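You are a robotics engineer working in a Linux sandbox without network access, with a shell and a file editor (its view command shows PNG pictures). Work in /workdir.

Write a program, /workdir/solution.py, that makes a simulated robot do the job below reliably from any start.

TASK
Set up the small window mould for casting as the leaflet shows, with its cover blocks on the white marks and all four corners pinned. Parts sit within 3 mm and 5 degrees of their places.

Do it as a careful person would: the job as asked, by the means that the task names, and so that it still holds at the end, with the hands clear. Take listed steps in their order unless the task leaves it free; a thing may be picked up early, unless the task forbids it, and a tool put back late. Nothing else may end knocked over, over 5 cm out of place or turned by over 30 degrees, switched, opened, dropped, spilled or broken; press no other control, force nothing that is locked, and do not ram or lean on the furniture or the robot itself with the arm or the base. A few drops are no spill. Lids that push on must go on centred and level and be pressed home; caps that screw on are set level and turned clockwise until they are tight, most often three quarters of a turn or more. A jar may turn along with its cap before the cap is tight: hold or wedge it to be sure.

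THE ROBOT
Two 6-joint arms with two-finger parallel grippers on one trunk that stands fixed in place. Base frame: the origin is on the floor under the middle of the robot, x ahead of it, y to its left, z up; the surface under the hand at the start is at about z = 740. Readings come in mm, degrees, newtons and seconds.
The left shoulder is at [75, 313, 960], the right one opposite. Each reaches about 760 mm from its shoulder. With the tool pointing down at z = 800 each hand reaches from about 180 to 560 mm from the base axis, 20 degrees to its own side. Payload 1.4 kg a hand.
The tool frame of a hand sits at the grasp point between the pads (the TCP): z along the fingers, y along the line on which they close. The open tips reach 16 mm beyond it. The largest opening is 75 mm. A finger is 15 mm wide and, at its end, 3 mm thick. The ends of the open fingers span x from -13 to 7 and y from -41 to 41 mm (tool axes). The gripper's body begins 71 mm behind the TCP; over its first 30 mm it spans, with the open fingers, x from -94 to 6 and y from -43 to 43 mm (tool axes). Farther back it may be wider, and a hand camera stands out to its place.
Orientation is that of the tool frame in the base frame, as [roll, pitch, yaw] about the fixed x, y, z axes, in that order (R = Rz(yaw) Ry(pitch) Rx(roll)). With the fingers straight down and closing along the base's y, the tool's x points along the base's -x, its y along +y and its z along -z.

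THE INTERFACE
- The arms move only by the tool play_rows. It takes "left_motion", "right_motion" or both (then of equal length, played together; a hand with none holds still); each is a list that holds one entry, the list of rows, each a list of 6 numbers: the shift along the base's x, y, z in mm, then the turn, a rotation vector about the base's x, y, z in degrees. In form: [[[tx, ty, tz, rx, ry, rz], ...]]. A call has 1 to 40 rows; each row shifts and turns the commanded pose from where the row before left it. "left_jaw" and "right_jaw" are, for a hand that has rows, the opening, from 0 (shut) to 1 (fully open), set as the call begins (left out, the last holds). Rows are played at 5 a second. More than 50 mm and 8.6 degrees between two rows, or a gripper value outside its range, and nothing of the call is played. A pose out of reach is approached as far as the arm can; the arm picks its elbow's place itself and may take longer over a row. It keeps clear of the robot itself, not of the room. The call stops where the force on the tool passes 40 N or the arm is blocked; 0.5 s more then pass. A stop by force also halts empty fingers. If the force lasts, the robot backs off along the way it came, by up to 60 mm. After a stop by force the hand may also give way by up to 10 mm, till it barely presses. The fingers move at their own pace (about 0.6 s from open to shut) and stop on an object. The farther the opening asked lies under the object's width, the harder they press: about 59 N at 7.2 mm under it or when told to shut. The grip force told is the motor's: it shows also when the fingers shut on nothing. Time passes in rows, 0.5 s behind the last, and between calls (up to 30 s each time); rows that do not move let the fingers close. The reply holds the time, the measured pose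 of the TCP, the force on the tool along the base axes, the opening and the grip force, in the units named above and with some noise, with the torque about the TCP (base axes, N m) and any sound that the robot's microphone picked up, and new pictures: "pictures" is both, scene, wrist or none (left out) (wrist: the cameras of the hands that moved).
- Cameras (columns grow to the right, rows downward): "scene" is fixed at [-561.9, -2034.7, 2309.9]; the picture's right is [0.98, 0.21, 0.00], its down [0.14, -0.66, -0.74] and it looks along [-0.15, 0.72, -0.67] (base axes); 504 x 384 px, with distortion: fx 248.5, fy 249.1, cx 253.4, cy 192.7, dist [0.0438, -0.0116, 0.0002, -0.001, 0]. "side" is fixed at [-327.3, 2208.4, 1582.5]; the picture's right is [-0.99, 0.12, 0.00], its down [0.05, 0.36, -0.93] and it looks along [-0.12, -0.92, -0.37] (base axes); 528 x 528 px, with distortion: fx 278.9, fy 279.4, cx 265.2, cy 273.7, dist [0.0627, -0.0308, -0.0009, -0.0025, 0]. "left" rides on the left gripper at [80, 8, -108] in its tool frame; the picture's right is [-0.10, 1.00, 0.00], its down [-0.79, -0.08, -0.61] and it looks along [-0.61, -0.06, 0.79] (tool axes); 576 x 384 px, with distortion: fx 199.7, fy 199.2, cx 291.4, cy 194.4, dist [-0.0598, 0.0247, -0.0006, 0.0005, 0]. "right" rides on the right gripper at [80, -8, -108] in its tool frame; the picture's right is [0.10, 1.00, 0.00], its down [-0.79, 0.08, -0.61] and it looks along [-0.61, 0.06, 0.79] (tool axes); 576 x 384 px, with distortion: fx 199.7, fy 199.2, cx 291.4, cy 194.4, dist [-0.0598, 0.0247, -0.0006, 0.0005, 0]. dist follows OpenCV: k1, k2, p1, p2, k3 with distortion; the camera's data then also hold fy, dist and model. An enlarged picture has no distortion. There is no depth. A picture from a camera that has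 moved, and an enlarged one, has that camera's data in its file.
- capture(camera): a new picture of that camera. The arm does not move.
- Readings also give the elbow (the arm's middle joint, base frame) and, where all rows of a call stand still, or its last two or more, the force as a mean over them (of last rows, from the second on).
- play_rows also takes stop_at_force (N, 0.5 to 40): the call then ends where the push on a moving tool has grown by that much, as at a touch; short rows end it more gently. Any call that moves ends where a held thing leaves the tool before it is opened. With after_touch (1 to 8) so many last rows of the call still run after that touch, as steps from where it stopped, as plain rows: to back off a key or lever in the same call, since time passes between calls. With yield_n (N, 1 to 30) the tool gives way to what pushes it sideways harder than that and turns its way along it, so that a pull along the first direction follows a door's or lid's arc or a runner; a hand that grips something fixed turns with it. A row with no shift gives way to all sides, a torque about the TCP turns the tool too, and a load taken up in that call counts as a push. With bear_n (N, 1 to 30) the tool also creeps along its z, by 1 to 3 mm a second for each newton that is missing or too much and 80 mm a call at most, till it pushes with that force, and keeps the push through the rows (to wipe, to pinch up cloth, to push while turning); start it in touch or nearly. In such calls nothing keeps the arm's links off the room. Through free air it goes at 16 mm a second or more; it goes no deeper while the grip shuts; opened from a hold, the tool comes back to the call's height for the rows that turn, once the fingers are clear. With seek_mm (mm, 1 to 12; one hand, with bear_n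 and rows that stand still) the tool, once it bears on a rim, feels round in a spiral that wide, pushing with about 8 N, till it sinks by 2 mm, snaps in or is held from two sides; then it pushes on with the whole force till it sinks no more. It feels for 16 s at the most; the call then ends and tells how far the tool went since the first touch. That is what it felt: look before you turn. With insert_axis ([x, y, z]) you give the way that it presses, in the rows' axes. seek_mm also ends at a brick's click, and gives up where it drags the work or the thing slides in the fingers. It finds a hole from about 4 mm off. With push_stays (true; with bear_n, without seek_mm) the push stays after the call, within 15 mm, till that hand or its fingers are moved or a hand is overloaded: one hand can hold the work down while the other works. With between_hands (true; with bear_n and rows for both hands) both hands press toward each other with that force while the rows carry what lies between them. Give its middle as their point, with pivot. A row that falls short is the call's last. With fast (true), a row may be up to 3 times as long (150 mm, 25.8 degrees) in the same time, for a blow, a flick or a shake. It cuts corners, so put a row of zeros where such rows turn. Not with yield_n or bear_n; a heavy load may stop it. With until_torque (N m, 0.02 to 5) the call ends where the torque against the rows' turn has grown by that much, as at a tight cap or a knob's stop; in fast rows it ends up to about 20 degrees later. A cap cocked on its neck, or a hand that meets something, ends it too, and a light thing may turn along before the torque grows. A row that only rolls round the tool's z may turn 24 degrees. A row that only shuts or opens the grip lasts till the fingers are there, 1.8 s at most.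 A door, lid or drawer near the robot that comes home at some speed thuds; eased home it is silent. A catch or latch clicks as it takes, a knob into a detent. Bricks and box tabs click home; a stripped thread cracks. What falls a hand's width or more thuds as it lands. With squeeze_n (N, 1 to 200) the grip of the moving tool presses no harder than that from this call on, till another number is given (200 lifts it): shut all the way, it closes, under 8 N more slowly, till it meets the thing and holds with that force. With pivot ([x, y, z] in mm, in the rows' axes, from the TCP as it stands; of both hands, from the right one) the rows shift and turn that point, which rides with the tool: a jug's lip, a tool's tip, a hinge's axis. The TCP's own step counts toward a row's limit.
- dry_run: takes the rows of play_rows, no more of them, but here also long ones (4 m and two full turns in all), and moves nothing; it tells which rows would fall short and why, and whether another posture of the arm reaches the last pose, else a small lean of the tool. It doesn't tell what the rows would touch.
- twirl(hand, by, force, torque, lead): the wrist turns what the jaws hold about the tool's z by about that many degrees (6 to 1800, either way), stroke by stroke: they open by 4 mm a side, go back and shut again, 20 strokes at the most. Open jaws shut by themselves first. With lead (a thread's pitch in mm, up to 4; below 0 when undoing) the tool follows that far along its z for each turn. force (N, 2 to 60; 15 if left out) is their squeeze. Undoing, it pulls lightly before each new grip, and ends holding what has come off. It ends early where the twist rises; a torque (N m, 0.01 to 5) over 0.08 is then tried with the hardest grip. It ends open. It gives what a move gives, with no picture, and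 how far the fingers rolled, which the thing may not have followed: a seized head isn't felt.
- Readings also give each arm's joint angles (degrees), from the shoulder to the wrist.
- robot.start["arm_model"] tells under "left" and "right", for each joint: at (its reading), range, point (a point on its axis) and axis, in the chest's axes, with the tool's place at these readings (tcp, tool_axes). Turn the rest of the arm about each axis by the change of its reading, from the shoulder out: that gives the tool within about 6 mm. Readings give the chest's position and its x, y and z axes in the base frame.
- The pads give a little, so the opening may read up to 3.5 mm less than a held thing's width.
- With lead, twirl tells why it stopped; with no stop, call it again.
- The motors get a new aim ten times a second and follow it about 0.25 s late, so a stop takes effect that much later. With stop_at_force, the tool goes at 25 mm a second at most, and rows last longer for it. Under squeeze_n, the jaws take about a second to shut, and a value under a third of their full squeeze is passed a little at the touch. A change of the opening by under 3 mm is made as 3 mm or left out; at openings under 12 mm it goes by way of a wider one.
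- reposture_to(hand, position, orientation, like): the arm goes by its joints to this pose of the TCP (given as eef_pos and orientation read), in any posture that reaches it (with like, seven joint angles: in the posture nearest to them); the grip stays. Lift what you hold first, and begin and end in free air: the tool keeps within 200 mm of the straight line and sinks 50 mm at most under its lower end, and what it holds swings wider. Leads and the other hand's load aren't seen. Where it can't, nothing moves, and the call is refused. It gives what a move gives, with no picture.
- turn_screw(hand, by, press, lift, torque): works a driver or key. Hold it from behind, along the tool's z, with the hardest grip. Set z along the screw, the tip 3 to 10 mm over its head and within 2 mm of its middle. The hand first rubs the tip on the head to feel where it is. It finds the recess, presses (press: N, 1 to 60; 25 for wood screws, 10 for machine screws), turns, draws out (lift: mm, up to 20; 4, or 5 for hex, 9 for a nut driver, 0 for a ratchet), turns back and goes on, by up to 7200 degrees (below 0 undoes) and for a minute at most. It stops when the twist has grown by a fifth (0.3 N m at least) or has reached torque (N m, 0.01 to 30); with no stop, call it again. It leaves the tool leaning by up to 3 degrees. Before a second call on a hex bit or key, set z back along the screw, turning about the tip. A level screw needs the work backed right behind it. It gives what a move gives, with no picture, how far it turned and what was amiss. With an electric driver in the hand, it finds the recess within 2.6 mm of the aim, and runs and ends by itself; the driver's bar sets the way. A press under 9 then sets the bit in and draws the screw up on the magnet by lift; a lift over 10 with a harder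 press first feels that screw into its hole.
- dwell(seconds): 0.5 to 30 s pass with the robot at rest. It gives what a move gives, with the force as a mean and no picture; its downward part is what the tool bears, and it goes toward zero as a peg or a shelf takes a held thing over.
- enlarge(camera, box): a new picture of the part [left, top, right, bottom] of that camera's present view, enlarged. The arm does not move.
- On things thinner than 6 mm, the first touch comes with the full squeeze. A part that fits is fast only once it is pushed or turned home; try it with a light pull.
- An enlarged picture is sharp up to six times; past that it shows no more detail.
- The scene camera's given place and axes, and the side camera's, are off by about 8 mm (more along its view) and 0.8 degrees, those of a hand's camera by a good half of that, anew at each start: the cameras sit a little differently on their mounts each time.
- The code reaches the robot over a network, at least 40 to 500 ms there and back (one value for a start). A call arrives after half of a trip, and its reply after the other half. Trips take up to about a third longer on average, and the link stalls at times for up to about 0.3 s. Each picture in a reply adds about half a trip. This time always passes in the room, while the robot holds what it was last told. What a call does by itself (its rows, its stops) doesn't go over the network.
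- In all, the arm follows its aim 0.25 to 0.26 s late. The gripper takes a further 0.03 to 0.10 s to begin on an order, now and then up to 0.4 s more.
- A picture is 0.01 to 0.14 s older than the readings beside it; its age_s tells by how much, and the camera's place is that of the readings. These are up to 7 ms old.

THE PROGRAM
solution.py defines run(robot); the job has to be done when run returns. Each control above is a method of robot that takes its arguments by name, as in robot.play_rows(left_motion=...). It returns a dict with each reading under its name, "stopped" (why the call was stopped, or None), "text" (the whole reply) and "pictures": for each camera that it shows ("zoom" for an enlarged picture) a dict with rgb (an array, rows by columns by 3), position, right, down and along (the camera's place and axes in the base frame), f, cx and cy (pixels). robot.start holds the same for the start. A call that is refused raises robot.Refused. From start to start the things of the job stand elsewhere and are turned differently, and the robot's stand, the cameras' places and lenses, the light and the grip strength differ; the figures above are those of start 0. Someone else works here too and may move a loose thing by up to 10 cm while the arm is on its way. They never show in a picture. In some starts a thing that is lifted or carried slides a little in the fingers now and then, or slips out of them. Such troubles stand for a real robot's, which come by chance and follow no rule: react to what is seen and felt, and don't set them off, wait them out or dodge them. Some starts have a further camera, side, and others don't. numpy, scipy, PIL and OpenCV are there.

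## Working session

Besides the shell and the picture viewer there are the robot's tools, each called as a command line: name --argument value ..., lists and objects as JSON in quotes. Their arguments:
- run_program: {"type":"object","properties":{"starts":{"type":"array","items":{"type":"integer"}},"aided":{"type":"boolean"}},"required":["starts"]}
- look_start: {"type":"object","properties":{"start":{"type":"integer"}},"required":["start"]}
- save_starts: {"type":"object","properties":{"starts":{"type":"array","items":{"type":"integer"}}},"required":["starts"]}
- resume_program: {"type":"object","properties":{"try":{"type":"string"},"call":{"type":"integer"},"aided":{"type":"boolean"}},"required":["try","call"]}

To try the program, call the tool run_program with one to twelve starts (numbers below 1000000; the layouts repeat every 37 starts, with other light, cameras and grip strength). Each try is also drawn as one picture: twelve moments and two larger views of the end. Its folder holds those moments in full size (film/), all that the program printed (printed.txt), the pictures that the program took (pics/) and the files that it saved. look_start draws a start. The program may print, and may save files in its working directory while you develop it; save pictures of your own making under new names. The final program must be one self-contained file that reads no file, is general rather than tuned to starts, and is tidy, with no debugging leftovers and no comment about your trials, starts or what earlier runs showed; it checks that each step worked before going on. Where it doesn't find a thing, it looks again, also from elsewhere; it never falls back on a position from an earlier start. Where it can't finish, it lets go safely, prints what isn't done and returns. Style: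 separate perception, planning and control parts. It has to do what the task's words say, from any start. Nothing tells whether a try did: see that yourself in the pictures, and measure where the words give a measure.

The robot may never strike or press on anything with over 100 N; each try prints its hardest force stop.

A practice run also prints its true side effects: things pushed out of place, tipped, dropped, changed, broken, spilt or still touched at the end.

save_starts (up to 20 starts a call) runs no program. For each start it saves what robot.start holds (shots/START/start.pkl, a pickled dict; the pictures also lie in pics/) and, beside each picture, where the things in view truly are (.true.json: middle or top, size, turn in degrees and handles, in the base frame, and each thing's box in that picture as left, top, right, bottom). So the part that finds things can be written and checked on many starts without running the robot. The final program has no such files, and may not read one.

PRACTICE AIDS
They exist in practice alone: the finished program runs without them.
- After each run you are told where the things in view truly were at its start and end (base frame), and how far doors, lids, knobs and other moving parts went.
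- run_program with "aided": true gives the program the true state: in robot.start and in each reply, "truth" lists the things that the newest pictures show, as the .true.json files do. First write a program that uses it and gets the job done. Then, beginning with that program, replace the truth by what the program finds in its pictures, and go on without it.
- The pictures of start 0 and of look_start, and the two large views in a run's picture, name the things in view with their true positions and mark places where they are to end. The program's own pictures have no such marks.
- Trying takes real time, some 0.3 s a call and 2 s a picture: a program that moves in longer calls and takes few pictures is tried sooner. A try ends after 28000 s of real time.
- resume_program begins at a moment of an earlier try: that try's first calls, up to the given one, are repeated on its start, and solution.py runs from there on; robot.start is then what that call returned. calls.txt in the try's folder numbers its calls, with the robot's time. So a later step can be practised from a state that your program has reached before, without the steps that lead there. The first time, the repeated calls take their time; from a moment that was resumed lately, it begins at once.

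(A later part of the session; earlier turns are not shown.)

```bash
cd /workdir && cat src/l_job.py
```

```text
# ============================================================================ the job: moving the parts

def is_slanting(tool):
    """Whether the hand's camera looks so flatly along the bench that it can't tell how far away a thing is."""
    return tool[2, 2] * 0.8 - tool[2, 0] * 0.6 > -0.4


class Worker(Scout):
    """Carries out Moves, and measures by sight before, during and after each."""

    def __init__(self, robot):
        super().__init__(robot)
        self.move = None

    def inspect(self, hand, thing):
        """Looks closely at a thing; at both ends of a long one, to learn where it lies along its length and which way round."""
        self.take_turn(hand)
        kind = thing.kind
        for _ in range(3):
            before, axes = thing.centre, rot('z', yaw_of(thing.pose))
            cov = spread_of((15 if kind.shape.endless else 3, 3, 0.3, 0.3, 0.3, 6 if kind.small else 2), axes)
            cov = self.sight(self.look_at(hand, thing), thing, cov, None if kind.small else rival_poses(thing, (0, -12, 12, -25, 25)))
            if doubt(cov) < 4 and norm(thing.centre - before) < 8:
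                return

    def widest_jaw(self, hand, thing, tool, width):
        """The widest useful opening with which the fingers come to and go from this pose."""
        room, near = self.room(hand, thing), np.array([tool @ shift(z=-lead) for lead in (0, LEAD / 2, LEAD)])
        gaps = {jaw: room.gaps(near, hand_balls(jaw)).min() for jaw in width + JAW_PLAY + np.array([0, 4, 9])}
        return max(jaw for jaw, gap in gaps.items() if gap > min(gaps[width + JAW_PLAY], 5) - 0.5)

    def approach(self, move, ready):
        """Takes the hand to the pose `ready`, measures the thing from there and returns the tool's pose on it."""
        hand, thing = move.hand, move.thing
        self.go(hand, hand.joints(hand.within_reach(ready)))
        hand.settle(ready, tries=1)
        shot = self.look(hand, thing.features if thing.kind.small else ())
        if thing.kind.small:
            cov = spread_of((0.8 if is_slanting(ready) else 3, 3, 0.3, 0.3, 0.3, 8), turn_towards(thing.centre - shot.camera[:3, 3]))
        else:
            cov = spread_of((1, 3, 0.3, 0.3, 0.3, 1), rot('z', yaw_of(thing.pose)))
        self.sight(shot, thing, cov)
        hand.believe(shot.camera)
        return thing.pose @ move.grasp.tool

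    def take_hold(self, move):
        """Closes the fingers on the thing. Returns the tool's pose."""
        hand, thing, grasp = move.hand, move.thing, move.grasp
        jaw = self.widest_jaw(hand, thing, move.start @ grasp.tool, grasp.width)
        hand.set_jaw(jaw)
        tool = self.approach(move, move.start @ grasp.tool @ shift(z=-LEAD))
        hand.settle(tool @ shift(z=-0.7 * LEAD), tolerance=1.5, tries=2)
        hand.glide(way(tool @ shift(z=-0.7 * LEAD), tool))
        bias = hand.bias
        if thing.kind.small and norm(step(hand.tool, tool)[:3]) > 1.3 and norm(hand.settle(tool, 1.1, 3)[:3]) > 1.5:
            hand.set_jaw(grasp.width + 3.5)
            hand.glide(tool[None])
        hand.bias = bias
        if not hand.close_on(thing, grasp):
            self.let_go(hand, jaw)
            raise Missing(thing)
        return tool

    def pick(self, move):
        hand, tool = move.hand, self.take_hold(move)
        if self.other(hand).held:
            return self.take_over(hand, tool)
        lift = np.array([tool] * 3 + list(way(tool, shift(z=entry_of(move.thing) + HOVER) @ tool)))
        hand.glide(lift, hand.weight * np.maximum(1 - np.arange(1, len(lift) + 1) / 4, 0), rest=4)

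    def drag(self, move):
        """Slides a thing over the bench, which bears its weight, and lets go once the arm no longer pulls."""
        hand, tool = move.hand, self.take_hold(move)
        try:
            end = move.stroke.motion @ tool
            hand.glide(way(tool, end, pace=3), hand.weight, rest=5)
            lag = step(hand.tools(hand.q, hand.weight), end)[:3] * (1, 1, 0)
            hand.glide(way(end, moved(end, lag.clip(-15, 15))), hand.weight, rest=5)
            hand.glide(hand.tools(hand.q, hand.weight)[None], hand.weight, rest=5)
        finally:
            pose = hand.tools(hand.q, hand.weight) @ hand.grip
            self.let_go(hand, hand.opening + 2 * JAW_PLAY)
            move.thing.pose = flat(*pose[:2, 3], TABLE, yaw_of(pose))
        self.identify(move.thing)

    def rake(self, move):
        """Sets the held rod's end down behind a small thing and draws that along the bench."""
        hand, pushed, before = move.hand, move.stroke.pushed, move.stroke.pushed.centre
        tools = way_along(move, hand.grip)
        self.arrive(hand, tools[0])
        shot = self.look(hand, pushed.features)
        with contextlib.suppress(Missing):
            self.sight(shot, pushed, spread_of((0.8, 3, 0.3, 0.3, 0.3, 8), turn_towards(before - shot.camera[:3, 3])))
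            hand.believe(shot.camera)
        tools = moved(tools, (pushed.centre - before) * (1, 1, 0))
        hand.settle(tools[0], tolerance=1.5, tries=2)
        hand.glide(way(*tools, pace=3), rest=4)
        pushed.pose = move.stroke.motion @ pushed.pose

    def take_over(self, hand, tool):
        """Shifts the weight of what both hands hold to this one, and takes the other away."""
        giver = self.other(hand)
        last, shares = giver.tool, np.linspace(0, hand.weight, 5)
        hand.glide(np.array([tool] * 5), shares[::-1], rest=3)
        giver.glide(np.array([last] * 5), shares, rest=3)
        self.let_go(giver, giver.opening + 2 * JAW_PLAY)
        self.park(giver)

    def sight_held(self, shot, hand, cov, starts=None):
        """Measures what the hand holds, which may have slid or turned between the pads. Returns None if that fails."""
        thing = hand.held
        with contextlib.suppress(Missing):
            return self.sight(shot, thing, cov, starts, least=0.75)
        with contextlib.suppress(Missing):
            return self.sight(shot, thing, 2 * cov, slipped_poses(thing, hand.tool) if thing.kind.small else starts, least=0.58)

    def size_up(self, hand, slack):
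        """Measures how the held thing sits in the fingers, with the other camera too if the hand's own is not enough.

        slack scales how far it may have slid.
        """
        thing, other = hand.held, self.other(hand)
        shot = self.look(hand, thing.features if thing.kind.small else ())
        if thing.kind.shape.endless:
            return
        A, camera_cov, shot.cov = adjoint(shift(*-thing.centre) @ shot.camera), shot.cov, np.zeros((6, 6))
        prior = slack ** 2 * spread_of((1.3, 0.6, 1.6, 1, 2, 1) if thing.kind.small else (4, 1, 3, 1.5, 4, 1.5), hand.tool[:3, :3])
        own = self.sight_held(shot, hand, prior)
        cov = (prior if own is None else own) + A @ camera_cov @ A.T
        if doubt(cov) > 0.9 + 0.5 * thing.kind.small or slack > 1.5 or norm(step(hand.tool @ hand.grip, thing.pose)) > 6:
            hand.grip = inv(hand.tool) @ thing.pose
            shot, cov = self.look_at(other, thing, cov, (300, 430), 70), 1.5 * cov + spread_of([0.5 * slack] * 6)
            others = self.sight_held(shot, hand, cov, rival_poses(thing, (0, -8, 8), turned=False))
            self.park(other)
            if others is None and own is None:
                raise Trouble(f'a {thing.kind.name} sits wrongly in the fingers')
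        hand.grip = inv(hand.tool) @ thing.pose

    def arrive(self, hand, pose):
        self.go(hand, hand.joints(hand.within_reach(pose)))
        if norm(hand.settle(pose, tolerance=1.5, tries=2)[:3]) > 16:
            hand.adrift = True
            raise Trouble(f'something holds up the {hand.side} hand')

    def lookout(self, hand, hover):
        """A tool pose, if possible `hover` itself, from which nothing hides a small held thing from the hand's camera."""
        back, kind = -hover[:3, 2], hand.held.kind
        poses = np.array([hover] + [moved(hover, unit(heading) * length) for length in (20, 40, 65) for heading in (Z, Z + back, back)])
        free = hand.reaches(poses, 3) & (self.room(hand).gaps(poses, self.balls(hand)) > 8)
        for pose in [hover, *poses[free]] if kind.small else ():
            eye, points = carry(pose, hand.model.seat[:3, 3]), carry(pose @ hand.grip, kind.outline)
            if not any(t.kind.shape.hides(carry(inv(t.pose), eye), carry(inv(t.pose), points), 3).any()
                       for t in self.things if t is not hand.held):
                return pose
        return hover

    def tools_for(self, hand, poses):
        """The tool poses that take the held thing through these poses, ending higher if the fingers would touch down first."""
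        tools, room, balls = poses @ inv(hand.grip), self.room(hand), hand_balls(hand.opening)
        for rise in np.arange(0, 15 if hand.held.kind is PIN else 5):
            ends = np.array([tools[0], shift(z=rise) @ tools[-1]])
            if room.gaps(ends, balls).min() > -0.5 and hand.reaches(ends).all():
                return np.array([*tools[:-1], ends[1]])
        raise Trouble(f'a {hand.held.kind.name} has slid too far in the fingers')

    def put(self, move):
        """Sets the held thing down. A part that has to be pressed home is let go only once it is seated."""
        hand, thing, kind = move.hand, move.thing, move.thing.kind
        poses, press = way_in(move, self.things), kind.press if move.goal is not None else min(kind.press, 1)
        for attempt in range(4):
            hover = lookout = poses[0] @ inv(hand.grip)
            if move.goal is not None:
                lookout = self.lookout(hand, hover)
                self.arrive(hand, lookout)
                self.size_up(hand, 1 + 0.6 * attempt)
            tools = poses @ inv(hand.grip) if move.goal is None else self.tools_for(hand, poses)
            if move.goal is None or lookout is not hover:
                self.arrive(hand, tools[0])
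                self.look(hand)
            hand.settle(tools[0], tries=3)
            seated = self.thread(hand, tools[-1], poses[-1]) if kind is PIN and move.goal is not None else self.lower(hand, tools, press)
            if seated or move.goal is None or (attempt and not press):
                break
            hand.glide(way(hand.tool, tools[0]), rest=4)
        else:
            raise Trouble(f'a {kind.name} does not go into its place')
        thing.pose = poses[-1]
        self.let_go(hand, self.widest_jaw(hand, thing, tools[-1], move.grasp.width))

    def thread(self, hand, last, seated):
        """Dips the point of a held pin lightly into its hole and, if it went in, presses it on to the tool pose `last`.

        Tells whether the pin is then about as deep as its pose `seated`.
        """
        above, dipped = (shift(z=PIN.entry + height) @ seated @ inv(hand.grip) for height in (5, -12))
        hand.settle(above, tolerance=0.8, tries=3)
        hand.glide(way(above, dipped, pace=1.5), rest=7)
        if hand.tool[2, 3] > dipped[2, 3] + 7:
            return False
        with contextlib.suppress(Trouble):
            for press in (PIN.press, 2.2 * PIN.press):
                if self.lower(hand, np.array([hand.tool, last]), press) or hand.tool[2, 3] < last[2, 3] + 2.2:
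                    return True
        return hand.tool[2, 3] < last[2, 3] + 7

    def lower(self, hand, tools, press):
        """Takes the held thing down through the tool poses. Tells whether it got there."""
        if not press:
            hand.glide(way(*tools[:-1], shift(z=1) @ tools[-1]), rest=3)
            bias = hand.bias
            seated = hand.settle(shift(z=1) @ tools[-1], tries=4)[2] > -2.5
            hand.bias = hand.bias if seated else bias
            return seated
        hand.glide(way(*tools, pace=2), rest=6)
        hand.glide(np.array([tools[-1]] * 6), np.linspace(0, hand.weight + press, 6))
        seated = hand.tools(hand.q, hand.weight + press)[2, 3] < tools[-1][2, 3] + 2.5
        hand.glide(np.array([tools[-1]] * 4), np.linspace(hand.weight + press, hand.weight * seated, 4), rest=3)
        return seated

    def leeway(self, hand, poses):
        """For each pose, how far the hand's controller is from halting it before the trunk; very negative out of reach."""
        gaps, reached = np.full(len(poses), -99.0), hand.reaches(poses)
        gaps[reached] = body_gaps(hand.side, hand.joints(poses)[reached], hand_balls(hand.opening), 10)
        return gaps

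    def let_go(self, hand, jaw):
        hand.held = None
        hand.set_jaw(jaw)
        tool, back = hand.tool, -hand.tool[:3, 2]
        ways = [way(tool, moved(tool, LEAD * heading), pace=3.5) for heading in (back, unit(Z + back), Z)]
        poses = max(ways, key=lambda poses: min(self.leeway(hand, poses[-1:])[0], 0))
        hand.glide(poses, rest=4, dither=np.linspace(0.3, 1.2, len(poses)))

    def check(self, hand, thing, rise, close_by=False):
        """Measures a thing where it should rest; it may stand higher by about `rise`."""
        cov = spread_of((2.5, 2.5, rise, 0.7, 0.7, 5) if thing.kind.small else (2.5, 2.5, rise, rise / 2, rise / 2, 0.7))
        if thing.kind.small and close_by:
            with contextlib.suppress(Missing):
                cov = self.sight(self.look(hand, thing.features), thing, cov, least=0.7)
        for _ in range(2):
            if doubt(cov) > 0.9:
                cov = self.sight(self.look_at(hand, thing, cov), thing, cov, least=0.6 if thing.kind.small else 0.45)

    def carry_out(self, move):
        thing = move.thing
        self.take_turn(move.hand)
        thing.pose, thing.goal, self.move = move.start, None, move
        if move.stroke and not move.stroke.pushed:
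            return self.drag(move)
        self.pick(move)
        if move.stroke:
            return self.rake(move)
        if move.onward:
            self.go(move.hand, move.hand.joints(move.end @ inv(move.hand.grip)))
            move.hand.settle(move.end @ inv(move.hand.grip), tolerance=1.5, tries=3)
            self.size_up(move.hand, 1)
            move = move.onward
            self.pick(move._replace(start=thing.pose))
            self.move = move._replace(start=move.end)
        self.put(move)
        if move.grasp.rough and thing.kind.small:
            self.identify(thing)
        else:
            self.check(move.hand, thing, 1.5 if move.entry and not thing.kind.shape.endless else 0.3, close_by=True)


class Job(Worker):
    """Builds up the mould in the leaflet's order, and sets right what goes wrong on the way."""

    MOST_SETBACKS = 18

    def __init__(self, robot):
        super().__init__(robot)
        self.planner, self.lost, self.doubtful = Planner(self), [], []
        self.setbacks = collections.Counter()

    def due_kind(self):
        return next((kind for kind in STEPS if self.open_goals(kind)), None)

    def lose(self, thing):
        if thing in self.things and not any(hand.held is thing for hand in self.hands):
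            self.things.remove(thing)
            self.lost.append(thing)
            self.phantoms.append(thing)

    def doubt_around(self, place, reach):
        """Notes the loosely seated parts that something at this place may have shifted."""
        self.doubtful += [t for t in self.things if t.goal is not None and not t.kind.press and t not in self.doubtful
                          and norm(carry(t.pose, t.kind.outline)[:, :2] - place[:2], axis=1).min() < reach]

    def judge(self, thing, goal, strict):
        """Books the thing as in its place if it is near enough, else as bound for it."""
        distance, angle = thing.misfit(goal)
        good = distance < (2.0 if strict else 2.7) and angle < (3.0 if strict else 4.2)
        if thing.kind is PIN:
            good = distance < 5 and angle < 8 and thing.pose[2, 3] < goal[2, 3] + (2.5 if strict else 3.5)
        thing.goal, thing.bound_for = goal if good else None, goal
        return good

    def back_off(self, hand):
        """Takes a hand that was stopped a little way into the open, and takes up its position anew."""
        balls, tool, room = self.balls(hand), hand.tool, self.room(hand)
        ways = [way(tool, shift(*25 * heading) @ tool) for heading in (Z, -tool[:3, 2], unit(Z + X), unit(Z - X), unit(Z + Y), unit(Z - Y), X)]
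        luck = self.rng.uniform(0, 1 + 4 * hand.halts, len(ways))
        merits = [np.minimum(room.gaps(poses, balls, cap=10), self.leeway(hand, poses)).mean() for poses in ways] + luck
        hand.halts += 1
        hand.glide(ways[np.argmax(merits)], rest=3)
        hand.resync()

    def free_hands(self):
        """Brings both hands, empty, into free air. What a hand still holds is set down, best where it came from."""
        for hand in self.hands:
            if hand.held and not hand.still_holds():
                thing, hand.held = hand.held, None
                self.lose(thing)
                self.doubt_around(thing.centre, thing.kind.radius + 60)
            if hand.adrift:
                self.doubt_around(hand.tool[:3, 3], 60)
                self.back_off(hand)
        for hand in sorted((hand for hand in self.hands if hand.held), key=lambda hand: hand is self.move.hand):
            if self.other(hand).held:
                self.let_go(hand, hand.opening + 2 * JAW_PLAY)
                continue
            self.take_turn(hand)
            origin, self.move = self.move.start, self.move._replace(start=None)
            move = self.planner.retreat(hand, self.move.grasp.width, origin)
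            if move is None:
                raise Trouble(f'there is no place for the {hand.held.kind.name} in the {hand.side} hand')
            self.put(move)
            self.identify(move.thing)

    def book_finds(self):
        """Books the loose parts of the due kind that turn out to be in an open place."""
        kind = self.due_kind()
        for thing in (thing for thing in self.all_of(kind) if thing.goal is None):
            goal = min(self.open_goals(kind), key=lambda goal: thing.misfit(goal)[0])
            if thing.misfit(goal)[0] < 5 and thing.bound_for is None:
                self.judge(thing, goal, strict=True)

    def recheck(self, thing):
        """Looks at a placed part again. It counts as shifted or missing only if both hands' cameras say so."""
        goal, booked, (near, far) = thing.goal, thing.pose, self.nearest_hands(thing.centre)
        self.take_turn(near)
        with contextlib.suppress(Missing):
            self.check(near, thing, 0.3)
            if self.judge(thing, goal, strict=False):
                return
        self.take_turn(far)
        cov = spread_of((2.5, 2.5, 0.3, 0.3, 0.3, 3 if thing.kind.small else 0.7))
        shot = self.look_at(far, thing, cov)
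        if shot is None:
            self.take_turn(near)
            shot = self.look_at(near, thing, cov)
        self.sight(shot, thing, cov, [thing.pose, booked], least=0.55)
        self.judge(thing, goal, strict=False)

    def review(self):
        """Looks for what is lost, and again at what may have shifted."""
        while self.lost:
            last = self.lost.pop()
            self.things = [thing for thing in self.things if thing is not last]
            self.search_near(last)
            self.book_finds()
        while self.doubtful:
            thing = self.doubtful.pop()
            if thing.goal is not None and thing in self.things:
                self.recheck(thing)

    def advance(self, kind):
        """Makes one move towards filling the goals of this kind."""
        loose = [thing for thing in self.all_of(kind) if thing.goal is None]
        if not loose:
            self.setbacks[kind] += 3
            if not self.recover(self.survey({}, True), kind):
                self.phantoms.clear()
            return self.book_finds()
        move = self.planner.next_move(kind)
        if move and (not move.thing.kind.small or is_slanting(move.start @ move.grasp.tool)):
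            if move.stroke and move.stroke.pushed:
                self.identify(move.stroke.pushed)
            self.inspect(move.hand, move.thing)
            move = self.planner.next_move(kind, move.thing)
        if move is None:
            self.setbacks[kind] += 2
            for thing in loose:
                self.lose(thing)
            raise Trouble(f'no {kind.name} can be taken to its place')
        if move.stroke:
            self.setbacks[kind] += 0.25
            self.planner.unrakable.clear()
            self.lost += [move.stroke.pushed] * bool(move.stroke.pushed)
        self.carry_out(move)
        if move.goal is not None and not self.judge(move.thing, move.goal, strict=self.setbacks[kind] < 2):
            raise Trouble(f'a {kind.name} is off its place')
        if move.thing.kind is ROD and not move.stroke:
            self.doubt_around(move.thing.centre, 100)

    def work(self):
        """Goes on until all is done or one step has had too many setbacks."""
        for _ in range(120):
            try:
                self.free_hands()
                self.review()
                self.move = None
                if self.due_kind() is None:
                    return
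                self.advance(self.due_kind())
            except Trouble as trouble:
                print(trouble)
                self.setbacks[self.due_kind()] += 1
                if isinstance(trouble, Missing):
                    self.lose(trouble.thing)
                if self.move:
                    self.planner.shunned.append(self.move)
            if self.setbacks[self.due_kind()] > self.MOST_SETBACKS:
                return

    def leave(self):
        """Lets go of what is still held, as low as it can be put, and takes the hands clear."""
        with contextlib.suppress(Trouble):
            self.free_hands()
        for hand in self.hands:
            with contextlib.suppress(Trouble):
                if hand.held:
                    self.lower(hand, np.array([hand.tool, shift(z=TABLE - carry(hand.held.pose, hand.held.kind.outline)[:, 2].min()) @ hand.tool]), 1)
                    self.let_go(hand, hand.opening + 2 * JAW_PLAY)
        for hand in self.hands:
            with contextlib.suppress(Trouble):
                self.park(hand)


def finish(job):
    job.work()
    job.leave()
    for kind in STEPS:
        if job.open_goals(kind):
            print(f'Not done: {len(job.open_goals(kind))} of {len(kind.goals)} x {kind.name}')


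def run(robot):
    job = Job(robot)
    try:
        job.start_up()
    except Trouble as trouble:
        print(f'Not done: nothing is set up, as {trouble}')
        job.leave()
    else:
        finish(job)
```

```bash
cd /workdir && cat dev/hooks.py dev/lib.py dev/rk.py && cat src/d_arm.py | head -120
```

```text
import pickle,contextlib,time,traceback,sys
cv2.setNumThreads(1); np.set_printoptions(precision=1,suppress=True,linewidth=200)
WALL=collections.Counter(); DATA=[]; JOB=[None]; SPY=[None]; WORLD=[None]
TN={'cover block':'cover block','ribbed rod':'ribbed rod','grille bar':'short grille bar','core frame':'core frame','long wall':'long mould wall','short wall':'short mould wall','corner pin':'corner pin','bar rest':'bar rest','pin block':'pin block'}
def pack(p): return {k:(cv2.imencode('.jpg',np.ascontiguousarray(v[:,:,::-1]),[1,97])[1] if k=='rgb' else v) for k,v in p.items()}
class Spy:
    def __init__(s,r): s.r=r; s.start=r.start; s.Refused=r.Refused; s.n=0; s.t=0; s.pics=[]; s.truth=r.start.get('truth'); s.world(s.truth)
    def world(s,truth):
        for t in truth or []:
            if t['name']=='mould pallet' and WORLD[0] is None: WORLD[0]=inv(flat(*t['centre'][:2],745,wrap(t['yaw']+90,180)))
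    def __getattr__(s,name):
        def call(**k):
            w=time.time(); out=getattr(s.r,name)(**k); key=name+'P'*bool(k.get('pictures')); WALL[key]+=time.time()-w; WALL['n'+key]+=1; s.n+=1; s.t=out.get('t',s.t)
            if out.get('stopped'): print('STOP',s.n,out['stopped'])
            for l in out['text'].split('\n'):
                if 'out of reach' in l or 'short by' in l: print('SHORTROW',s.n,l[:400],[(h,out[h+'_eef_pos'],out[h+'_joint angles']) for h in SIDES if l.startswith(h)])
            snd=[l for l in out['text'].split('\n') if 'sound' in l.lower() or 'heard' in l.lower()]
            if snd: print('SOUND',s.n,snd)
            if k.get('pictures'): s.pics=[]; s.truth=out.get('truth'); s.world(s.truth)
            s.pics+=list((out.get('pictures') or {}).values()); s.last=out
            return out
        return call
def terr(thing):
    T=[t for t in SPY[0].truth or [] if t['name']==TN.get(thing.kind.name)]
    if not T or WORLD[0] is None: return ''
    c=carry(thing.pose,(thing.kind.shape.corners.min(0)+thing.kind.shape.corners.max(0))/2)
    t=min(T,key=lambda t:norm(carry(WORLD[0],t['centre'])-c)); return f" err{c-carry(WORLD[0],t['centre'])} yaw{wrap(yaw_of(thing.pose)-t['yaw']-yaw_of(WORLD[0]),180):.0f} tilt{t['tilt']}"
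def state(): return [(t.kind.name,t.pose,t.goal is not None) for t in JOB[0].things]
def hook(owner,name):
    def deco(f):
        old=getattr(owner,name) if owner else globals()[name]
        new=lambda *a,**k: f(old,*a,**k)
        setattr(owner,name,new) if owner else globals().__setitem__(name,new)
    return deco
@hook(Hand,'shoot')
def _(old,self,focus=()):
    shot=old(self,focus); shot.n=self.robot.n
    shot.rec=dict(n=self.robot.n,side=self.side,q=self.q,opening=self.opening,pics=[pack(p) for p in self.robot.pics],truth=self.robot.truth,camera0=shot.camera,cov0=shot.cov,seat=self.model.seat,
                  held=self.held and (self.held.kind.name,self.grip),things=state(),measures=[])
    DATA.append(shot.rec); return shot
CALLS=[]
@hook(Hand,'_read')
def _(old,self,reply):
    out=old(self,reply)
    if hasattr(self,'aim'): CALLS.append(dict(n=self.robot.n,side=self.side,by=[f.name for f in traceback.extract_stack(limit=9) if f.name not in('_','<lambda>')],q=self.q,aim=backward(self.side,self.aim),bias=self.bias,load=self.load(self.q),tool=self.tool,force=reply[self.side+'_wrist_force'],opening=self.opening))
    return out
ROUTES=[]
@hook(Hand,'travel')
def _(old,self,qs,gaps,rest=3): ROUTES.append(dict(n=self.robot.n,side=self.side,tools=self.tools(qs).astype(np.float32),gaps=gaps,held=self.held and self.held.kind.name)); return old(self,qs,gaps,rest)
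@hook(Scout,'__init__')
def _(old,self,robot): JOB[0]=self; old(self,robot)
@hook(Scout,'look')
def _(old,self,hand,focus=()):
    shot=old(self,hand,focus); shot.rec.update(camera=shot.camera,cov=shot.cov,fixed=shot.fixed,hands=[(p,m) for _,p,m in shot.hands],things=state())
    if self.is_bare: print(f'    look {shot.n} {hand.side[0]} '+(f"fix{untwist(inv(shot.rec['camera0'])@shot.camera)}" if shot.fixed else 'free'))
    return shot
@hook(None,'measure')
def _(old,shot,thing,things,cov,starts=None):
    before,c0=thing.pose,thing.centre; cam=shot.camera; scov=shot.cov; fit,cov2=old(shot,thing,things,cov,starts)
    shot.rec['measures'].append(dict(index=things.index(thing),before=before,after=thing.pose,cov=cov,starts=starts,camera=cam,camera2=shot.camera,scov=scov))
    print(f'      measure n{fit.count} sup{fit.support:.2f} sc{fit.score:.0f} d{np.r_[thing.centre-c0,step(before,thing.pose)[3:]]} sig{np.sqrt(np.diag(cov2))[:3]} cam{carry(shot.camera@inv(cam),c0)-c0}'+terr(thing)); return fit,cov2
@hook(Hand,'settle')
def _(old,self,*a,**k):
    n=self.robot.n; miss=old(self,*a,**k); print(f'    settle {self.robot.n} x{self.robot.n-n} {miss}'); return miss
@hook(None,'find_things')
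def _(old,chart,kind,things,count,fallen=False,phantoms=()):
    F=old(chart,kind,things,count,fallen,phantoms)
    print(f'  stock {kind.name}',[(*t.centre[:2].round(),*np.round(t.dev,2)) for t in F].__repr__().replace('np.float64','').replace('np.float32',''),'FALLEN' if fallen else '' if len(F)>=count else 'SHORT'); return F
@hook(Scout,'identify')
def _(old,self,thing):
    try: old(self,thing)
    except Missing: print(f'  IDENT {SPY[0].n} no {thing.kind.name} at {thing.centre.round()}'); raise
    print(f'  IDENT {SPY[0].n} {thing.kind.name} at {thing.centre.round()} z-axis {thing.pose[:3,2]}'+terr(thing))
@hook(Worker,'carry_out')
def _(old,self,m):
    f=lambda P:f"{carry(P,m.thing.kind.centre)[:2].round()} lean{180-lean_of(P@m.grasp.tool):.0f}"
    print(f'MOVE {SPY[0].n} {m.thing.kind.name} {m.hand.side} risk{m.risk:.1f} {f(m.start)} -> {f(m.end)} '+('goal' if m.goal is not None else 'handover' if m.onward else 'stage' if not m.stroke else f"RAKE {m.stroke.pushed.kind.name} {m.stroke.pushed.centre[:2].round()} by {m.stroke.motion[:2,3].round()}" if m.stroke.pushed else f"DRAG to {carry(m.stroke.motion,m.thing.centre)[:2].round()} turn {yaw_of(m.stroke.motion):.0f}")+f' grip{carry(inv(m.grasp.tool),m.thing.kind.centre)} askew{int(m.grasp.rough)}'); old(self,m)
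    m=m.onward or m
    if m.stroke: return
    print(f'  CHECK {SPY[0].n} off {m.thing.centre-carry(m.end,m.thing.kind.centre)}',np.array(m.thing.misfit(m.end)))
@hook(Worker,'pick')
def _(old,self,m): old(self,m); print(f'  picked {SPY[0].n} opening {m.hand.opening}')
@hook(Worker,'lower')
def _(old,self,hand,tools,press):
    ok=old(self,hand,tools,press); print(f'  lower {SPY[0].n} {ok} {step(tools[-1],hand.tools(hand.q,hand.weight if press else 0))}'); return ok
@hook(Job,'judge')
def _(old,self,thing,goal,strict):
    ok=old(self,thing,goal,strict)
    if not ok and not self.move or self.move and self.move.thing is not thing: print(f'REVIEW {SPY[0].n} {thing.kind.name} {ok} {thing.centre-carry(goal,thing.kind.centre)}',np.array(thing.misfit(goal)))
    return ok
KINDS={k.name:k for k in STEPS+(RACK,PIN_BLOCK,MOULD,TRUNK,BENCH_BACK)}
def freeze(J):
    gi=lambda t,g:None if g is None else [x is g for x in t.kind.goals].index(True)
    return dict(n=SPY[0].n,world=WORLD[0],things=[(t.kind.name,t.pose,gi(t,t.goal),gi(t,t.bound_for)) for t in J.things],bare=J.is_bare and J.is_bare.args,
        lost=[(t.kind.name,t.pose) for t in J.lost],doubtful=[J.things.index(t) for t in J.doubtful if t in J.things],
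        hands=[{**{k:v for k,v in h.__dict__.items() if k not in('robot','model','held')},'model':dict(h.model.__dict__,sightings=list(h.model.sightings)),'held':h.held and J.things.index(h.held)} for h in J.hands],
        rest={k:v for k,v in J.__dict__.items() if k in('rng','floor')})
def thaw(S,robot):
    J=Job.__new__(Job); J.__dict__.update(S['rest']); JOB[0]=J; WORLD[0]=S['world']; J.things=[]; J.hands=[]; J.robot=robot
    for n,P,g,*b in S['things']:
        t=Thing(KINDS[n],P); t.goal,t.bound_for=(None if x is None else t.kind.goals[x] for x in (g,(b or [None])[0])); J.things.append(t)
    J.trunk,J.mould=J.things[:2]; J.is_bare=S['bare'] and functools.partial(look_up,*S['bare'])
    J.planner,J.move,J.setbacks,J.phantoms=Planner(J),None,collections.Counter(),[]; J.lost=[Thing(KINDS[n],P) for n,P in S.get('lost',[])]; J.doubtful=[J.things[i] for i in S.get('doubtful',[])]
    for d in S['hands']:
        h=Hand.__new__(Hand); h.halts=0; h.__dict__.update(d); h.robot=robot; h.model=ArmModel.__new__(ArmModel); h.model.__dict__.update(d['model']); h.model.offset=d['model'].get('offset',np.zeros(3)); 'offset' in d['model'] or [h.model.refit() for _ in range(3)]; h.held=d['held'] and J.things[d['held']]; J.hands.append(h)
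    return J
@hook(Job,'review')
def _(old,self):
    pickle.dump(freeze(self),open(f'state{SPY[0].n:04d}.pkl','wb')); print(f'STATE {SPY[0].n} cpu {time.process_time():.0f}')
    if sum(self.setbacks.values())>DEV_SETBACKS or SPY[0].n>DEV_CALLS: raise RuntimeError('dev limit')
    return old(self)
@hook(Job,'free_hands')
def _(old,self):
    if any(h.held or h.adrift for h in self.hands): print('RECOVER',SPY[0].n,[(h.held and h.held.kind.name,h.adrift,h.opening) for h in self.hands])
    old(self)
DEV_SETBACKS=12; DEV_CALLS=1900
_run=run; PROFILE=False
def run(robot):
    import cProfile; prof=cProfile.Profile(time.process_time) if PROFILE else cProfile.Profile(); PROFILE and prof.enable()
    t0=time.process_time(); spy=SPY[0]=Spy(robot)
    with open('log.txt','w',buffering=1) as f, contextlib.redirect_stdout(f):
        try: (globals().get('experiment') or _run)(spy)
        except Exception as e: print('EXC',repr(e),[f'{x.name}:{x.lineno}' for x in traceback.extract_tb(e.__traceback__) if x.name not in('_','<lambda>')])
        finally:
            J=JOB[0]; print('calls',spy.n,'t',spy.t,'cpu',round(time.process_time()-t0),'placed',sum(t.goal is not None for t in J.things))
            prof.disable(); prof.dump_stats('prof.out'); print('wall',{k:round(v) for k,v in WALL.items()})
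            pickle.dump(freeze(J),open('last.pkl','wb'))
            pickle.dump(dict(shots=DATA,calls=CALLS,routes=ROUTES,models={h.side:h.model.__dict__ for h in J.hands},things=state(),world=WORLD[0]),open('data.pkl','wb'))
    print(''.join(open('log.txt').readlines()[-3:]))
import glob,os,pickle,json,time,sys
_root=os.path.dirname(os.path.dirname(os.path.abspath(__file__)))
for _f in sorted(glob.glob(_root+'/src/*.py')): exec(compile(open(_f).read(),_f,'exec'))
np.set_printoptions(precision=2,suppress=True,linewidth=170)
def loadpic(f):
    d=json.load(open(f.replace('.png','.json')))
    for k in ('position','right','down','along'): d[k]=np.array(d[k])
    d['rgb']=cv2.imread(f)[:,:,::-1].copy()
    return d
def given(p):
    U,_,V=np.linalg.svd(np.c_[p['right'],p['down'],p['along']]); return frame(U@V,p['position'])
def save(f,rgb): cv2.imwrite(f,np.ascontiguousarray(rgb[:,:,::-1]))
def overlay(view,sights,x,k=1,w=None):
    im=cv2.resize(view.rgb,None,fx=k,fy=k,interpolation=cv2.INTER_CUBIC); n=0
    for s in sights:
        if s.view is not view: continue
        if not s.choose(x): continue
        s.slopes(x,np.eye(7))
        st,ex=s.scan(4); good=(st*np.exp(-.5*(ex/.7)**2)).max(1)>.3
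        for u,g in zip(s.pixels,good):
            a,b=np.rint((u+.5)*k-.5).astype(int); im[b:b+(2 if k>1 else 1),a:a+(2 if k>1 else 1)]=(0,255,0) if g else (255,0,0)
    return im
def grid(ims,cols,f='pics/mont.png'):
    ims=list(ims)
    while len(ims)%cols: ims.append(ims[0]*0)
    save(f,np.vstack([np.hstack(ims[i:i+cols]) for i in range(0,len(ims),cols)]))
def fit_geometry(builder,P,fixed,obs,widths=(2.5,2,1.5,1,1,.8),prior=1.5,blockers=lambda o:[],verbose=True):
    """obs: list of dict(views=[View], rel=pose in camera)."""
    P=dict(P); names=[k for k in P if k not in fixed]
    for width in widths:
        B=Shape(*builder(P)); V0=B.corners; dV=[]
        for k in names:
            Q=dict(P);Q[k]+=.01; dV.append((corners_of(*builder(Q))-V0)/.01)
        dV=np.array(dV); dP=dV[:,B.ends[:,0]]*(1-B.fraction)[None,:,None]+dV[:,B.ends[:,1]]*B.fraction[None,:,None]
        H=np.eye(len(names))/prior**2; g=np.zeros(len(names)); keep=[]; sup=[]; rs=[]
        for o in obs:
            Js=[];Ks=[];ws=[];ms=[]
            for v in o['views']:
                s=Sight(v,B,lambda x:o['rel']@twist(x),blockers(o))
                if not s.choose(np.zeros(6)): continue
                J=np.stack([s.offsets(.001*c)/.001 for c in np.eye(6)],1)
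                K=np.stack([((v.project(carry(o['rel'],B.points[s.index]+.01*d[s.index]))-s.pixels)*s.normal).sum(1)/.01 for d in dP],1)
                st,ex=s.scan(int(3*width)+2); w=st*np.exp(-.5*(ex/width)**2); k=w.argmax(1); r=np.arange(len(k))
                Js.append(J);Ks.append(K);ws.append(w[r,k]);ms.append(np.clip(ex[r,k],-20,20))
            if not Js: continue
            J,K,w,m=np.vstack(Js),np.vstack(Ks),np.hstack(ws),np.hstack(ms)
            A=inv(J.T@(J*w[:,None])+np.eye(6)*.1); Bm=J.T@(K*w[:,None]); b=J.T@(w*m)
            H+=K.T@(K*w[:,None])-Bm.T@A@Bm; g+=K.T@(w*m)-Bm.T@A@b; keep.append((o,A,Bm,b)); sup.append(np.mean(w>.3)); rs.append(np.sqrt((w*m*m).sum()/w.sum()))
        d=np.linalg.solve(H,g)*1.3
        for k,x in zip(names,d): P[k]+=x
        for o,A,Bm,b in keep: o['rel']=o['rel']@twist(A@(b*1.3-Bm@d))
        if verbose: print('w',width,'sup',np.mean(sup).round(3),'rms',np.mean(rs).round(3),'maxstep',np.abs(d).max().round(2))
    sg=np.sqrt(np.diag(inv(H)))
    print(', '.join(f'{k}={P[k]:.2f}'+(f'(±{s:.2f})' if s>.1 else '') for k,s in zip(names,sg)))
    return P
def survey(s):
    D=pickle.load(open(f'runs/010_start{s}/data.pkl','rb'))
    for d in D:
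        for p in d['pics']: p['rgb']=cv2.imdecode(p['rgb'],1)
    return D
SURVEYED=[0,1,3,5,8,10,12,15,16,20,30,34]
def loadrun(f):
    D=pickle.load(open(f,'rb'))
    for d in D:
        for p in d['pics']: p['rgb']=cv2.imdecode(p['rgb'],1)
    return D

def corners_of(S,O=(),bores=()): return np.vstack(list(S)+list(O)+[ring(x,y,z,r) for _,x,y,*e,r in bores for z in e])
def loaddata(f):
    D=pickle.load(open(f+'/data.pkl','rb'))
    for d in D['shots']:
        for p in d['pics']: p['rgb']=cv2.imdecode(p['rgb'],1)
    return D
def reshot(d,camera=None):
    return Shot(d['pics'],d.get('camera',d['camera0']) if camera is None else camera,d.get('cov',d['cov0']),d['seat'],d['opening'])
def triangulate(rays):
    A=sum(np.eye(3)-np.outer(d,d) for o,d in rays); b=sum((np.eye(3)-np.outer(d,d))@o for o,d in rays); return np.linalg.solve(A,b)
def truth_of(D):
    out={}
    for d in D['shots']:
        for t in d['truth'] or []: out[t['name'],tuple(np.round(t['centre'][:2]))]=t
    return list(out.values())
NAMES={'cover block':BLOCK,'ribbed rod':ROD,'short grille bar':BAR,'core frame':FRAME,'long mould wall':LONG_WALL,'short mould wall':SHORT_WALL,'corner pin':PIN,'bar rest':RACK,'pin block':PIN_BLOCK}
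def models_of(D):
    out={}
    for h,m in D['models'].items(): out[h]=ArmModel(h,np.eye(4)); out[h].__dict__.update(m); 'offset' in m or [out[h].refit() for _ in range(3)]
    return out
def true_things(D):
    T=truth_of(D); b=[t for t in T if t['name']=='mould pallet']; out=[]
    if b: W=inv(flat(*b[0]['centre'][:2],745,b[0]['yaw']+90))
    else:
        p=np.mean([inv(m.stand)[:2,3] for m in models_of(D).values()],0); W=inv(flat(*(np.round((p-(20,0))/50)*50+(30,0)),745))
    for t in T:
        k=NAMES.get(t['name'])
        if k is None: continue
        x,y,z=t['centre']; a=t['yaw']
        if k is PIN: P=flat(x,y,z,a+270)@frame(rot('y',90))@shift(0,0,-23) if t['tilt']>45 else flat(x,y,z-23,a)
        elif k in(ROD,BAR): P=flat(x,y,z,a)
        elif k is RACK: P=flat(x,y,740,a+90)
        else: P=flat(x,y,740,a)@shift(0,{LONG_WALL:-13.5,SHORT_WALL:-13}.get(k,0),0)
        out.append(Thing(k,W@P))
    return W,out
RUNS={0:'runs/022_start0',**{s:f'runs/023_start{s}' for s in range(2,13)}}
def shots_of(D):
    Ms=models_of(D); out=[]
    for d in D['shots']:
        sh=reshot(d,d['camera'] if d.get('fixed') else Ms[d['side']].camera(d['q'])); sh.n=d['n']; sh.side=d['side']
        if not d.get('fixed'): sh.cov=Ms[d['side']].camera_spread(d['q'])
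        out.append(sh)
    return out

KINDS={k.name:k for k in STEPS+(RACK,PIN_BLOCK,MOULD,TRUNK,BENCH_BACK)}
def load2(f):
    D=pickle.load(open(f+'/data.pkl','rb')); return {d['n']:d for d in D['shots']},D
def shot2(d):
    pics=[dict(p,rgb=cv2.imdecode(p['rgb'],1)[:,:,::-1]) for p in d['pics']]
    sh=Shot(pics,d.get('camera',d['camera0']),d.get('cov',d['cov0']),d['seat'],d['opening']); sh.n=d['n']
    if 'hands' in d: sh.hands=[(s,p,m) for s,(p,m) in zip([PALM,FINGERS[1],FINGERS[-1]]*2,d['hands'])]
    things=[Thing(KINDS[n],P) for n,P,g in d['things']]
    for t,(n,P,g) in zip(things,d['things']): t.goal=P if g else None
    return sh,things
def show_measure(d,k=-1,which='after'):
    sh,things=shot2(d); ims=[]
    if not d['measures']: return [v.rgb for v in sh.views]
    m=d['measures'][k]; t=things[m['index']]; t.pose=m[which]; sh.camera=m['camera2' if which=='after' else 'camera']
    S=sh.sights(t.kind.shape,lambda x:inv(sh.camera)@t.pose,sh.blockers(things,t),gap=3)
    for v in sh.views:
        im=overlay(v,S,np.zeros(7)).copy(); im=cv2.resize(im,(576,384)); cv2.putText(im,str(d['n']),(5,20),0,.7,(255,255,0),2); ims.append(im)
    return ims
def show_all(d,k=0,scale=1):
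    sh,things=shot2(d); v=sh.views[k]
    S=[s for t in things if t.kind not in(TRUNK,BENCH_BACK) for s in sh.sights(t.kind.shape,lambda x,t=t:inv(sh.camera)@t.pose,sh.blockers(things,t),gap=3)]
    return overlay(v,S,np.zeros(7),scale).copy()
def load_state(run,n):
    src=open(_root+'/dev/hooks.py').read(); env=dict(globals(),JOB=[None],WORLD=[None])
    exec(src[src.index('def thaw'):src.index("@hook(Job,'review')")],env)
    return env['thaw'](pickle.load(open(f'{_root}/runs/{run}/'+(f'state{n:04d}.pkl' if n else 'last.pkl'),'rb')),None)
# offline raking / dragging on recorded first states
import sys; sys.path.insert(0,'dev')
from p1 import *
import top
ims=[]
def with_offset(J,z4):
    for h in J.hands if z4 is not None else ():
        M=h.model; r,t=M.anchor(); M.x=M.x.copy(); M.x[9]=z4; M.offset=(forward('right',M.MIDDLE)-forward('right',M.MIDDLE+M._bend(M.MIDDLE,0.0)*(0,0,1,1,1,1)))[:3,3]
        M.robot_place=shift(*t-M.anchor()[1])@M.robot_place
def place(J,k,n=9):
    for t,g in list(zip(J.all_of(k),k.goals))[:n]: t.pose=g; t.goal=g
def trial(J,r):
    line=f'{r} c={[round(h.model.offset[0]) for h in J.hands]}'; extra=[]; first=[Thing(t.kind,t.pose) for t in J.things]; P=Planner(J); K=os.environ.get('K','BFP')
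    def rake(due,kind):
        nonlocal line
        for _ in range(8):
            t0=time.time(); m=P.next_rake(due)
            if m is None: break
            T=m.end@m.grasp.tool
            if m.stroke is None: m.thing.pose=m.end; line+=f'\n   rod {m.hand.side} to {m.end[:2,3]} r{m.risk:.0f} {time.time()-t0:.0f}s'; continue
            t=m.stroke.pushed; R=Raking(J,t); line+=f'\n   {kind.name} {t.centre[:2].round()} a{R.awkwardness(t.pose):.1f} '
            t.pose=R.outcomes(m.stroke)[0]; P.unrakable.clear()
            line+=f'{m.hand.side} r{m.risk:.0f} len{norm(m.stroke.motion[:3,3]):.0f} lean{180-lean_of(T):.0f} tilt{np.degrees(np.arcsin(abs(m.end[2,0]))):.0f} x{m.grasp.tool[0,3]:.0f} -> {t.centre[:2].round()} a{R.awkwardness(t.pose):.1f} {time.time()-t0:.0f}s'
            extra.extend([(Thing(m.thing.kind,m.end),(255,0,0)),(Thing(m.thing.kind,m.stroke.motion@m.end),(255,170,0)),(Thing(kind,t.pose),(0,160,0))])
        for t in P.unrakable:
            if t.kind is kind: line+=f'\n   {kind.name} {t.centre[:2].round()} a{Raking(J,t).awkwardness(t.pose):.1f} NONE'
    for t,g in zip([t for t in J.all_of(BLOCK) if not Raking(J,t).needed],BLOCK.goals): t.pose=g; t.goal=g
    if 'B' in K: rake(BLOCK,BLOCK)
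    place(J,BLOCK)
    if 'P' in K: rake(ROD,PIN)
    for k in (ROD,BAR): place(J,k)
    if 'F' in K:
      for i in range(3):
        t0=time.time(); m=Planner(J).next_move(FRAME)
        if i or m is None or m.goal is None or m.risk>9: line+='\n   frame '+('NONE' if m is None else f'{m.hand.side} r{m.risk:.1f} lean{180-lean_of(m.start@m.grasp.tool):.0f} '+('DRAG' if m.stroke else 'goal' if m.goal is not None else 'stage'))+f' {time.time()-t0:.0f}s'
        if m is None or m.goal is not None: break
        m.thing.pose=m.stroke.motion@m.thing.pose if m.stroke else m.end; extra.append((Thing(FRAME,m.thing.pose),(0,0,255)))
    print(line,flush=True); return top.draw(first,extra,title=r)
if __name__=='__main__':
  for r in sys.argv[1:]:
    J=load_state(r,int(sorted(glob.glob(f'runs/{r}/state*'))[0][-8:-4])); with_offset(J,float(os.environ['Z']) if 'Z' in os.environ else None)
    ims.append(trial(J,r))
  grid(ims,2,os.environ.get('OUT','pics/mont.png'))
# ============================================================================ the arm's model

LINKS = (((60, -300, 960), 2), ((20, 0, 0), 1), ((0, 0, 264), 1), ((-60, 0, 245), 1), ((0, 0, 74), 0), ((0, 0, 0), 1))
FLANGE = frame(rot('x', -90), (44, 166.3, 0))
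LIMITS = np.array([(-145, 170), (-85, 115), (25, 172), (-86, 86), (4, 176), (-116, 116)], float)
LINK_MASSES = ((1, 1.47, (0, 0, 132)), (2, 1.0, (-55, 0, 122)), (3, 0.47, (-20, 0, 55)), (4, 0.4, (0, 0, 0)),
               (5, 0.9, (4, 76, 0)))
MIRROR = np.outer([1, -1, 1, 1], [1, -1, 1, 1])
SIDES = ('left', 'right')
UPPER_ARM, FOREARM, CRANK = 264.0, np.hypot(60, 245), np.degrees(np.arctan2(60, 245))
PARKED = np.array([-55, 5, 105, 70, 90, 0.0])


def link_frames(q):
    """The frames of the right arm's six links for joint angles q (any leading dimensions)."""
    cos, sin = np.cos(np.radians(q)), np.sin(np.radians(q))
    T, frames = np.eye(4), []
    for j, (place, axis) in enumerate(LINKS):
        A = np.empty(q.shape[:-1] + (4, 4))
        A[...] = frame(p=place)
        a, b = (axis + 1) % 3, (axis + 2) % 3
        A[..., a, a], A[..., b, b], A[..., b, a], A[..., a, b] = cos[..., j], cos[..., j], sin[..., j], -sin[..., j]
        T = T @ A
        frames.append(T)
    return frames


def sided(side, T):
    """The left arm is the mirror image of the right one."""
    return T * MIRROR if side == 'left' else T


def forward(side, q):
    return sided(side, link_frames(q)[-1] @ FLANGE)


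def span_of(q):
    """The line from the shoulder to the wrist in the arm's plane, as the complex number up + i * out."""
    return UPPER_ARM * np.exp(1j * np.radians(q[..., 1])) + FOREARM * np.exp(1j * np.radians(q[..., 1] + q[..., 2] - CRANK))


def with_span(q, span):
    """The joint angles, elbow up, that give this span and leave the tool's turn as it is; NaN where the arm is too short."""
    with np.errstate(invalid='ignore'):
        bend = np.arccos((np.abs(span) ** 2 - UPPER_ARM ** 2 - FOREARM ** 2) / (2 * UPPER_ARM * FOREARM))
        q2, q3 = np.angle(span / (UPPER_ARM + FOREARM * np.exp(1j * bend)), deg=True), np.degrees(bend) + CRANK
    return np.stack([q[..., 0], q2, q3, q[..., 1:4].sum(-1) - q2 - q3, q[..., 4], q[..., 5]], -1)


def backward(side, T):
    """Joint angles, elbow up, for tool poses; NaN where the arm is too short."""
    T = sided(side, T)
    wrist = T[..., :3, 3] - 44 * T[..., :3, 0] - 166.3 * T[..., :3, 2] - LINKS[0][0]
    q1 = np.arctan2(wrist[..., 1], wrist[..., 0])
    (xx, xy, xz), (zx, zy, zz) = ((np.cos(q1) * v[..., 0] + np.sin(q1) * v[..., 1],
                                   np.cos(q1) * v[..., 1] - np.sin(q1) * v[..., 0], v[..., 2])
                                  for v in (T[..., 0], T[..., 2]))
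    q5 = np.arccos(np.clip(zy, -1, 1))
    pitch = np.arctan2(zx, zz) % (2 * np.pi)
    q6 = np.arctan2(np.sin(q5) * xy - np.cos(q5) * (np.sin(pitch) * xx + np.cos(pitch) * xz),
                    np.cos(pitch) * xx - np.sin(pitch) * xz)
    out = np.hypot(wrist[..., 0], wrist[..., 1]) - 20 - 74 * np.sin(pitch)
    up = wrist[..., 2] - 74 * np.cos(pitch)
    return with_span(np.degrees(np.stack([q1, 0 * q1, 0 * q1, pitch, q5, q6], -1)), up + 1j * out)


def slack(q):
    """How many degrees the joints are from their nearest limit; very negative if out of reach."""
    return np.nan_to_num(np.minimum(q - LIMITS[:, 0], LIMITS[:, 1] - q), nan=-99).min(-1)


def gravity_torques(q, masses):
    """N m on each joint from masses given as (link, kg, place on that link)."""
    frames = link_frames(q)
    torques, moment, carried = np.zeros(q.shape), 0.0, 0.0
    for j in range(5, 0, -1):
        for _, mass, place in (entry for entry in masses if entry[0] == j):
            moment, carried = moment + mass * (frames[j][..., :2, :3] @ place + frames[j][..., :2, 3]), carried + mass
        arm, axis = moment - carried * frames[j][..., :2, 3], frames[j][..., :2, LINKS[j][1]]
        torques[..., j] = 0.00981 * (axis[..., 1] * arm[..., 0] - axis[..., 0] * arm[..., 1])
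    return torques


class ArmModel:
    """Where an arm's tool and camera truly are in the mould's frame, learnt from pictures of the mould.

    The unknowns: the shoulder's place, each joint's zero, flex under torque and gain, the camera's seat.

    In the middle of the workspace the readings are right all the same, because the tool is offset to make up
    for those errors. The joints make that offset to first order only, so a stretched arm falls short.
    """

    MEAN = np.r_[0, 0, -2.5, 0, -0.85, 0, 0, 0.8, 0, 0, 0, 0, 0, 0.03, 0.03, 0.38, 0.5, 0.3, -0.1, 0.1, 0, 0, -0.1, 0, np.zeros(6)]
    SPREAD = np.r_[30, 30, 5, 0.4, 0.5, 5, 0.3, 0.6, 1.0, 2.8, 2.2, 4.5, 0.01, 0.06, 0.1, 0.3, 0.5, 0.5,
                   0.15, 0.35, 0.25, 0.35, 0.3, 0.12, 3.5, 3.5, 5.5, 0.35, 0.4, 0.45]
    PLAY = np.array([0.08, 0.05, 0.05, 0.1, 0.15, 0.15])
    MID_ANGLES, MID_TORQUES = np.array([0, 40, 80, 50, 90, 0]), np.array([0, 9, 6, 0.3, 0, 0])
    MIDDLE = backward('right', frame(np.diag([-1.0, 1, -1]), (440, -300, 880)))
    DAMPING = 1.2

    def __init__(self, side, camera_seat):
        self.side, self.nominal_seat = side, camera_seat
        self.shoulder = sided(side, frame(p=LINKS[0][0]))
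        self.robot_place = np.eye(4)
        self.x, self.cov = self.MEAN.copy(), np.diag(self.SPREAD ** 2)
        self.sightings, self.offset = [], np.zeros(3)

    def _stand(self, place):
        return self.robot_place @ self.shoulder @ twist(place) @ inv(self.shoulder)

    def _strains(self, q, load):
        """What each joint's zero, flex and gain are multiplied by."""
        torques = gravity_torques(q, LINK_MASSES) + load - self.MID_TORQUES
        return np.stack([np.ones(q.shape), torques, (q - self.MID_ANGLES) / 50], -2)

    def _bend(self, q, load):
        return (self._strains(q, load) * self.x[6:24].reshape(3, 6)).sum(-2)

    def _stretch(self, q):
        """The span, the room u that it has to grow, and the number K for which the arm falls short by K / u."""
```

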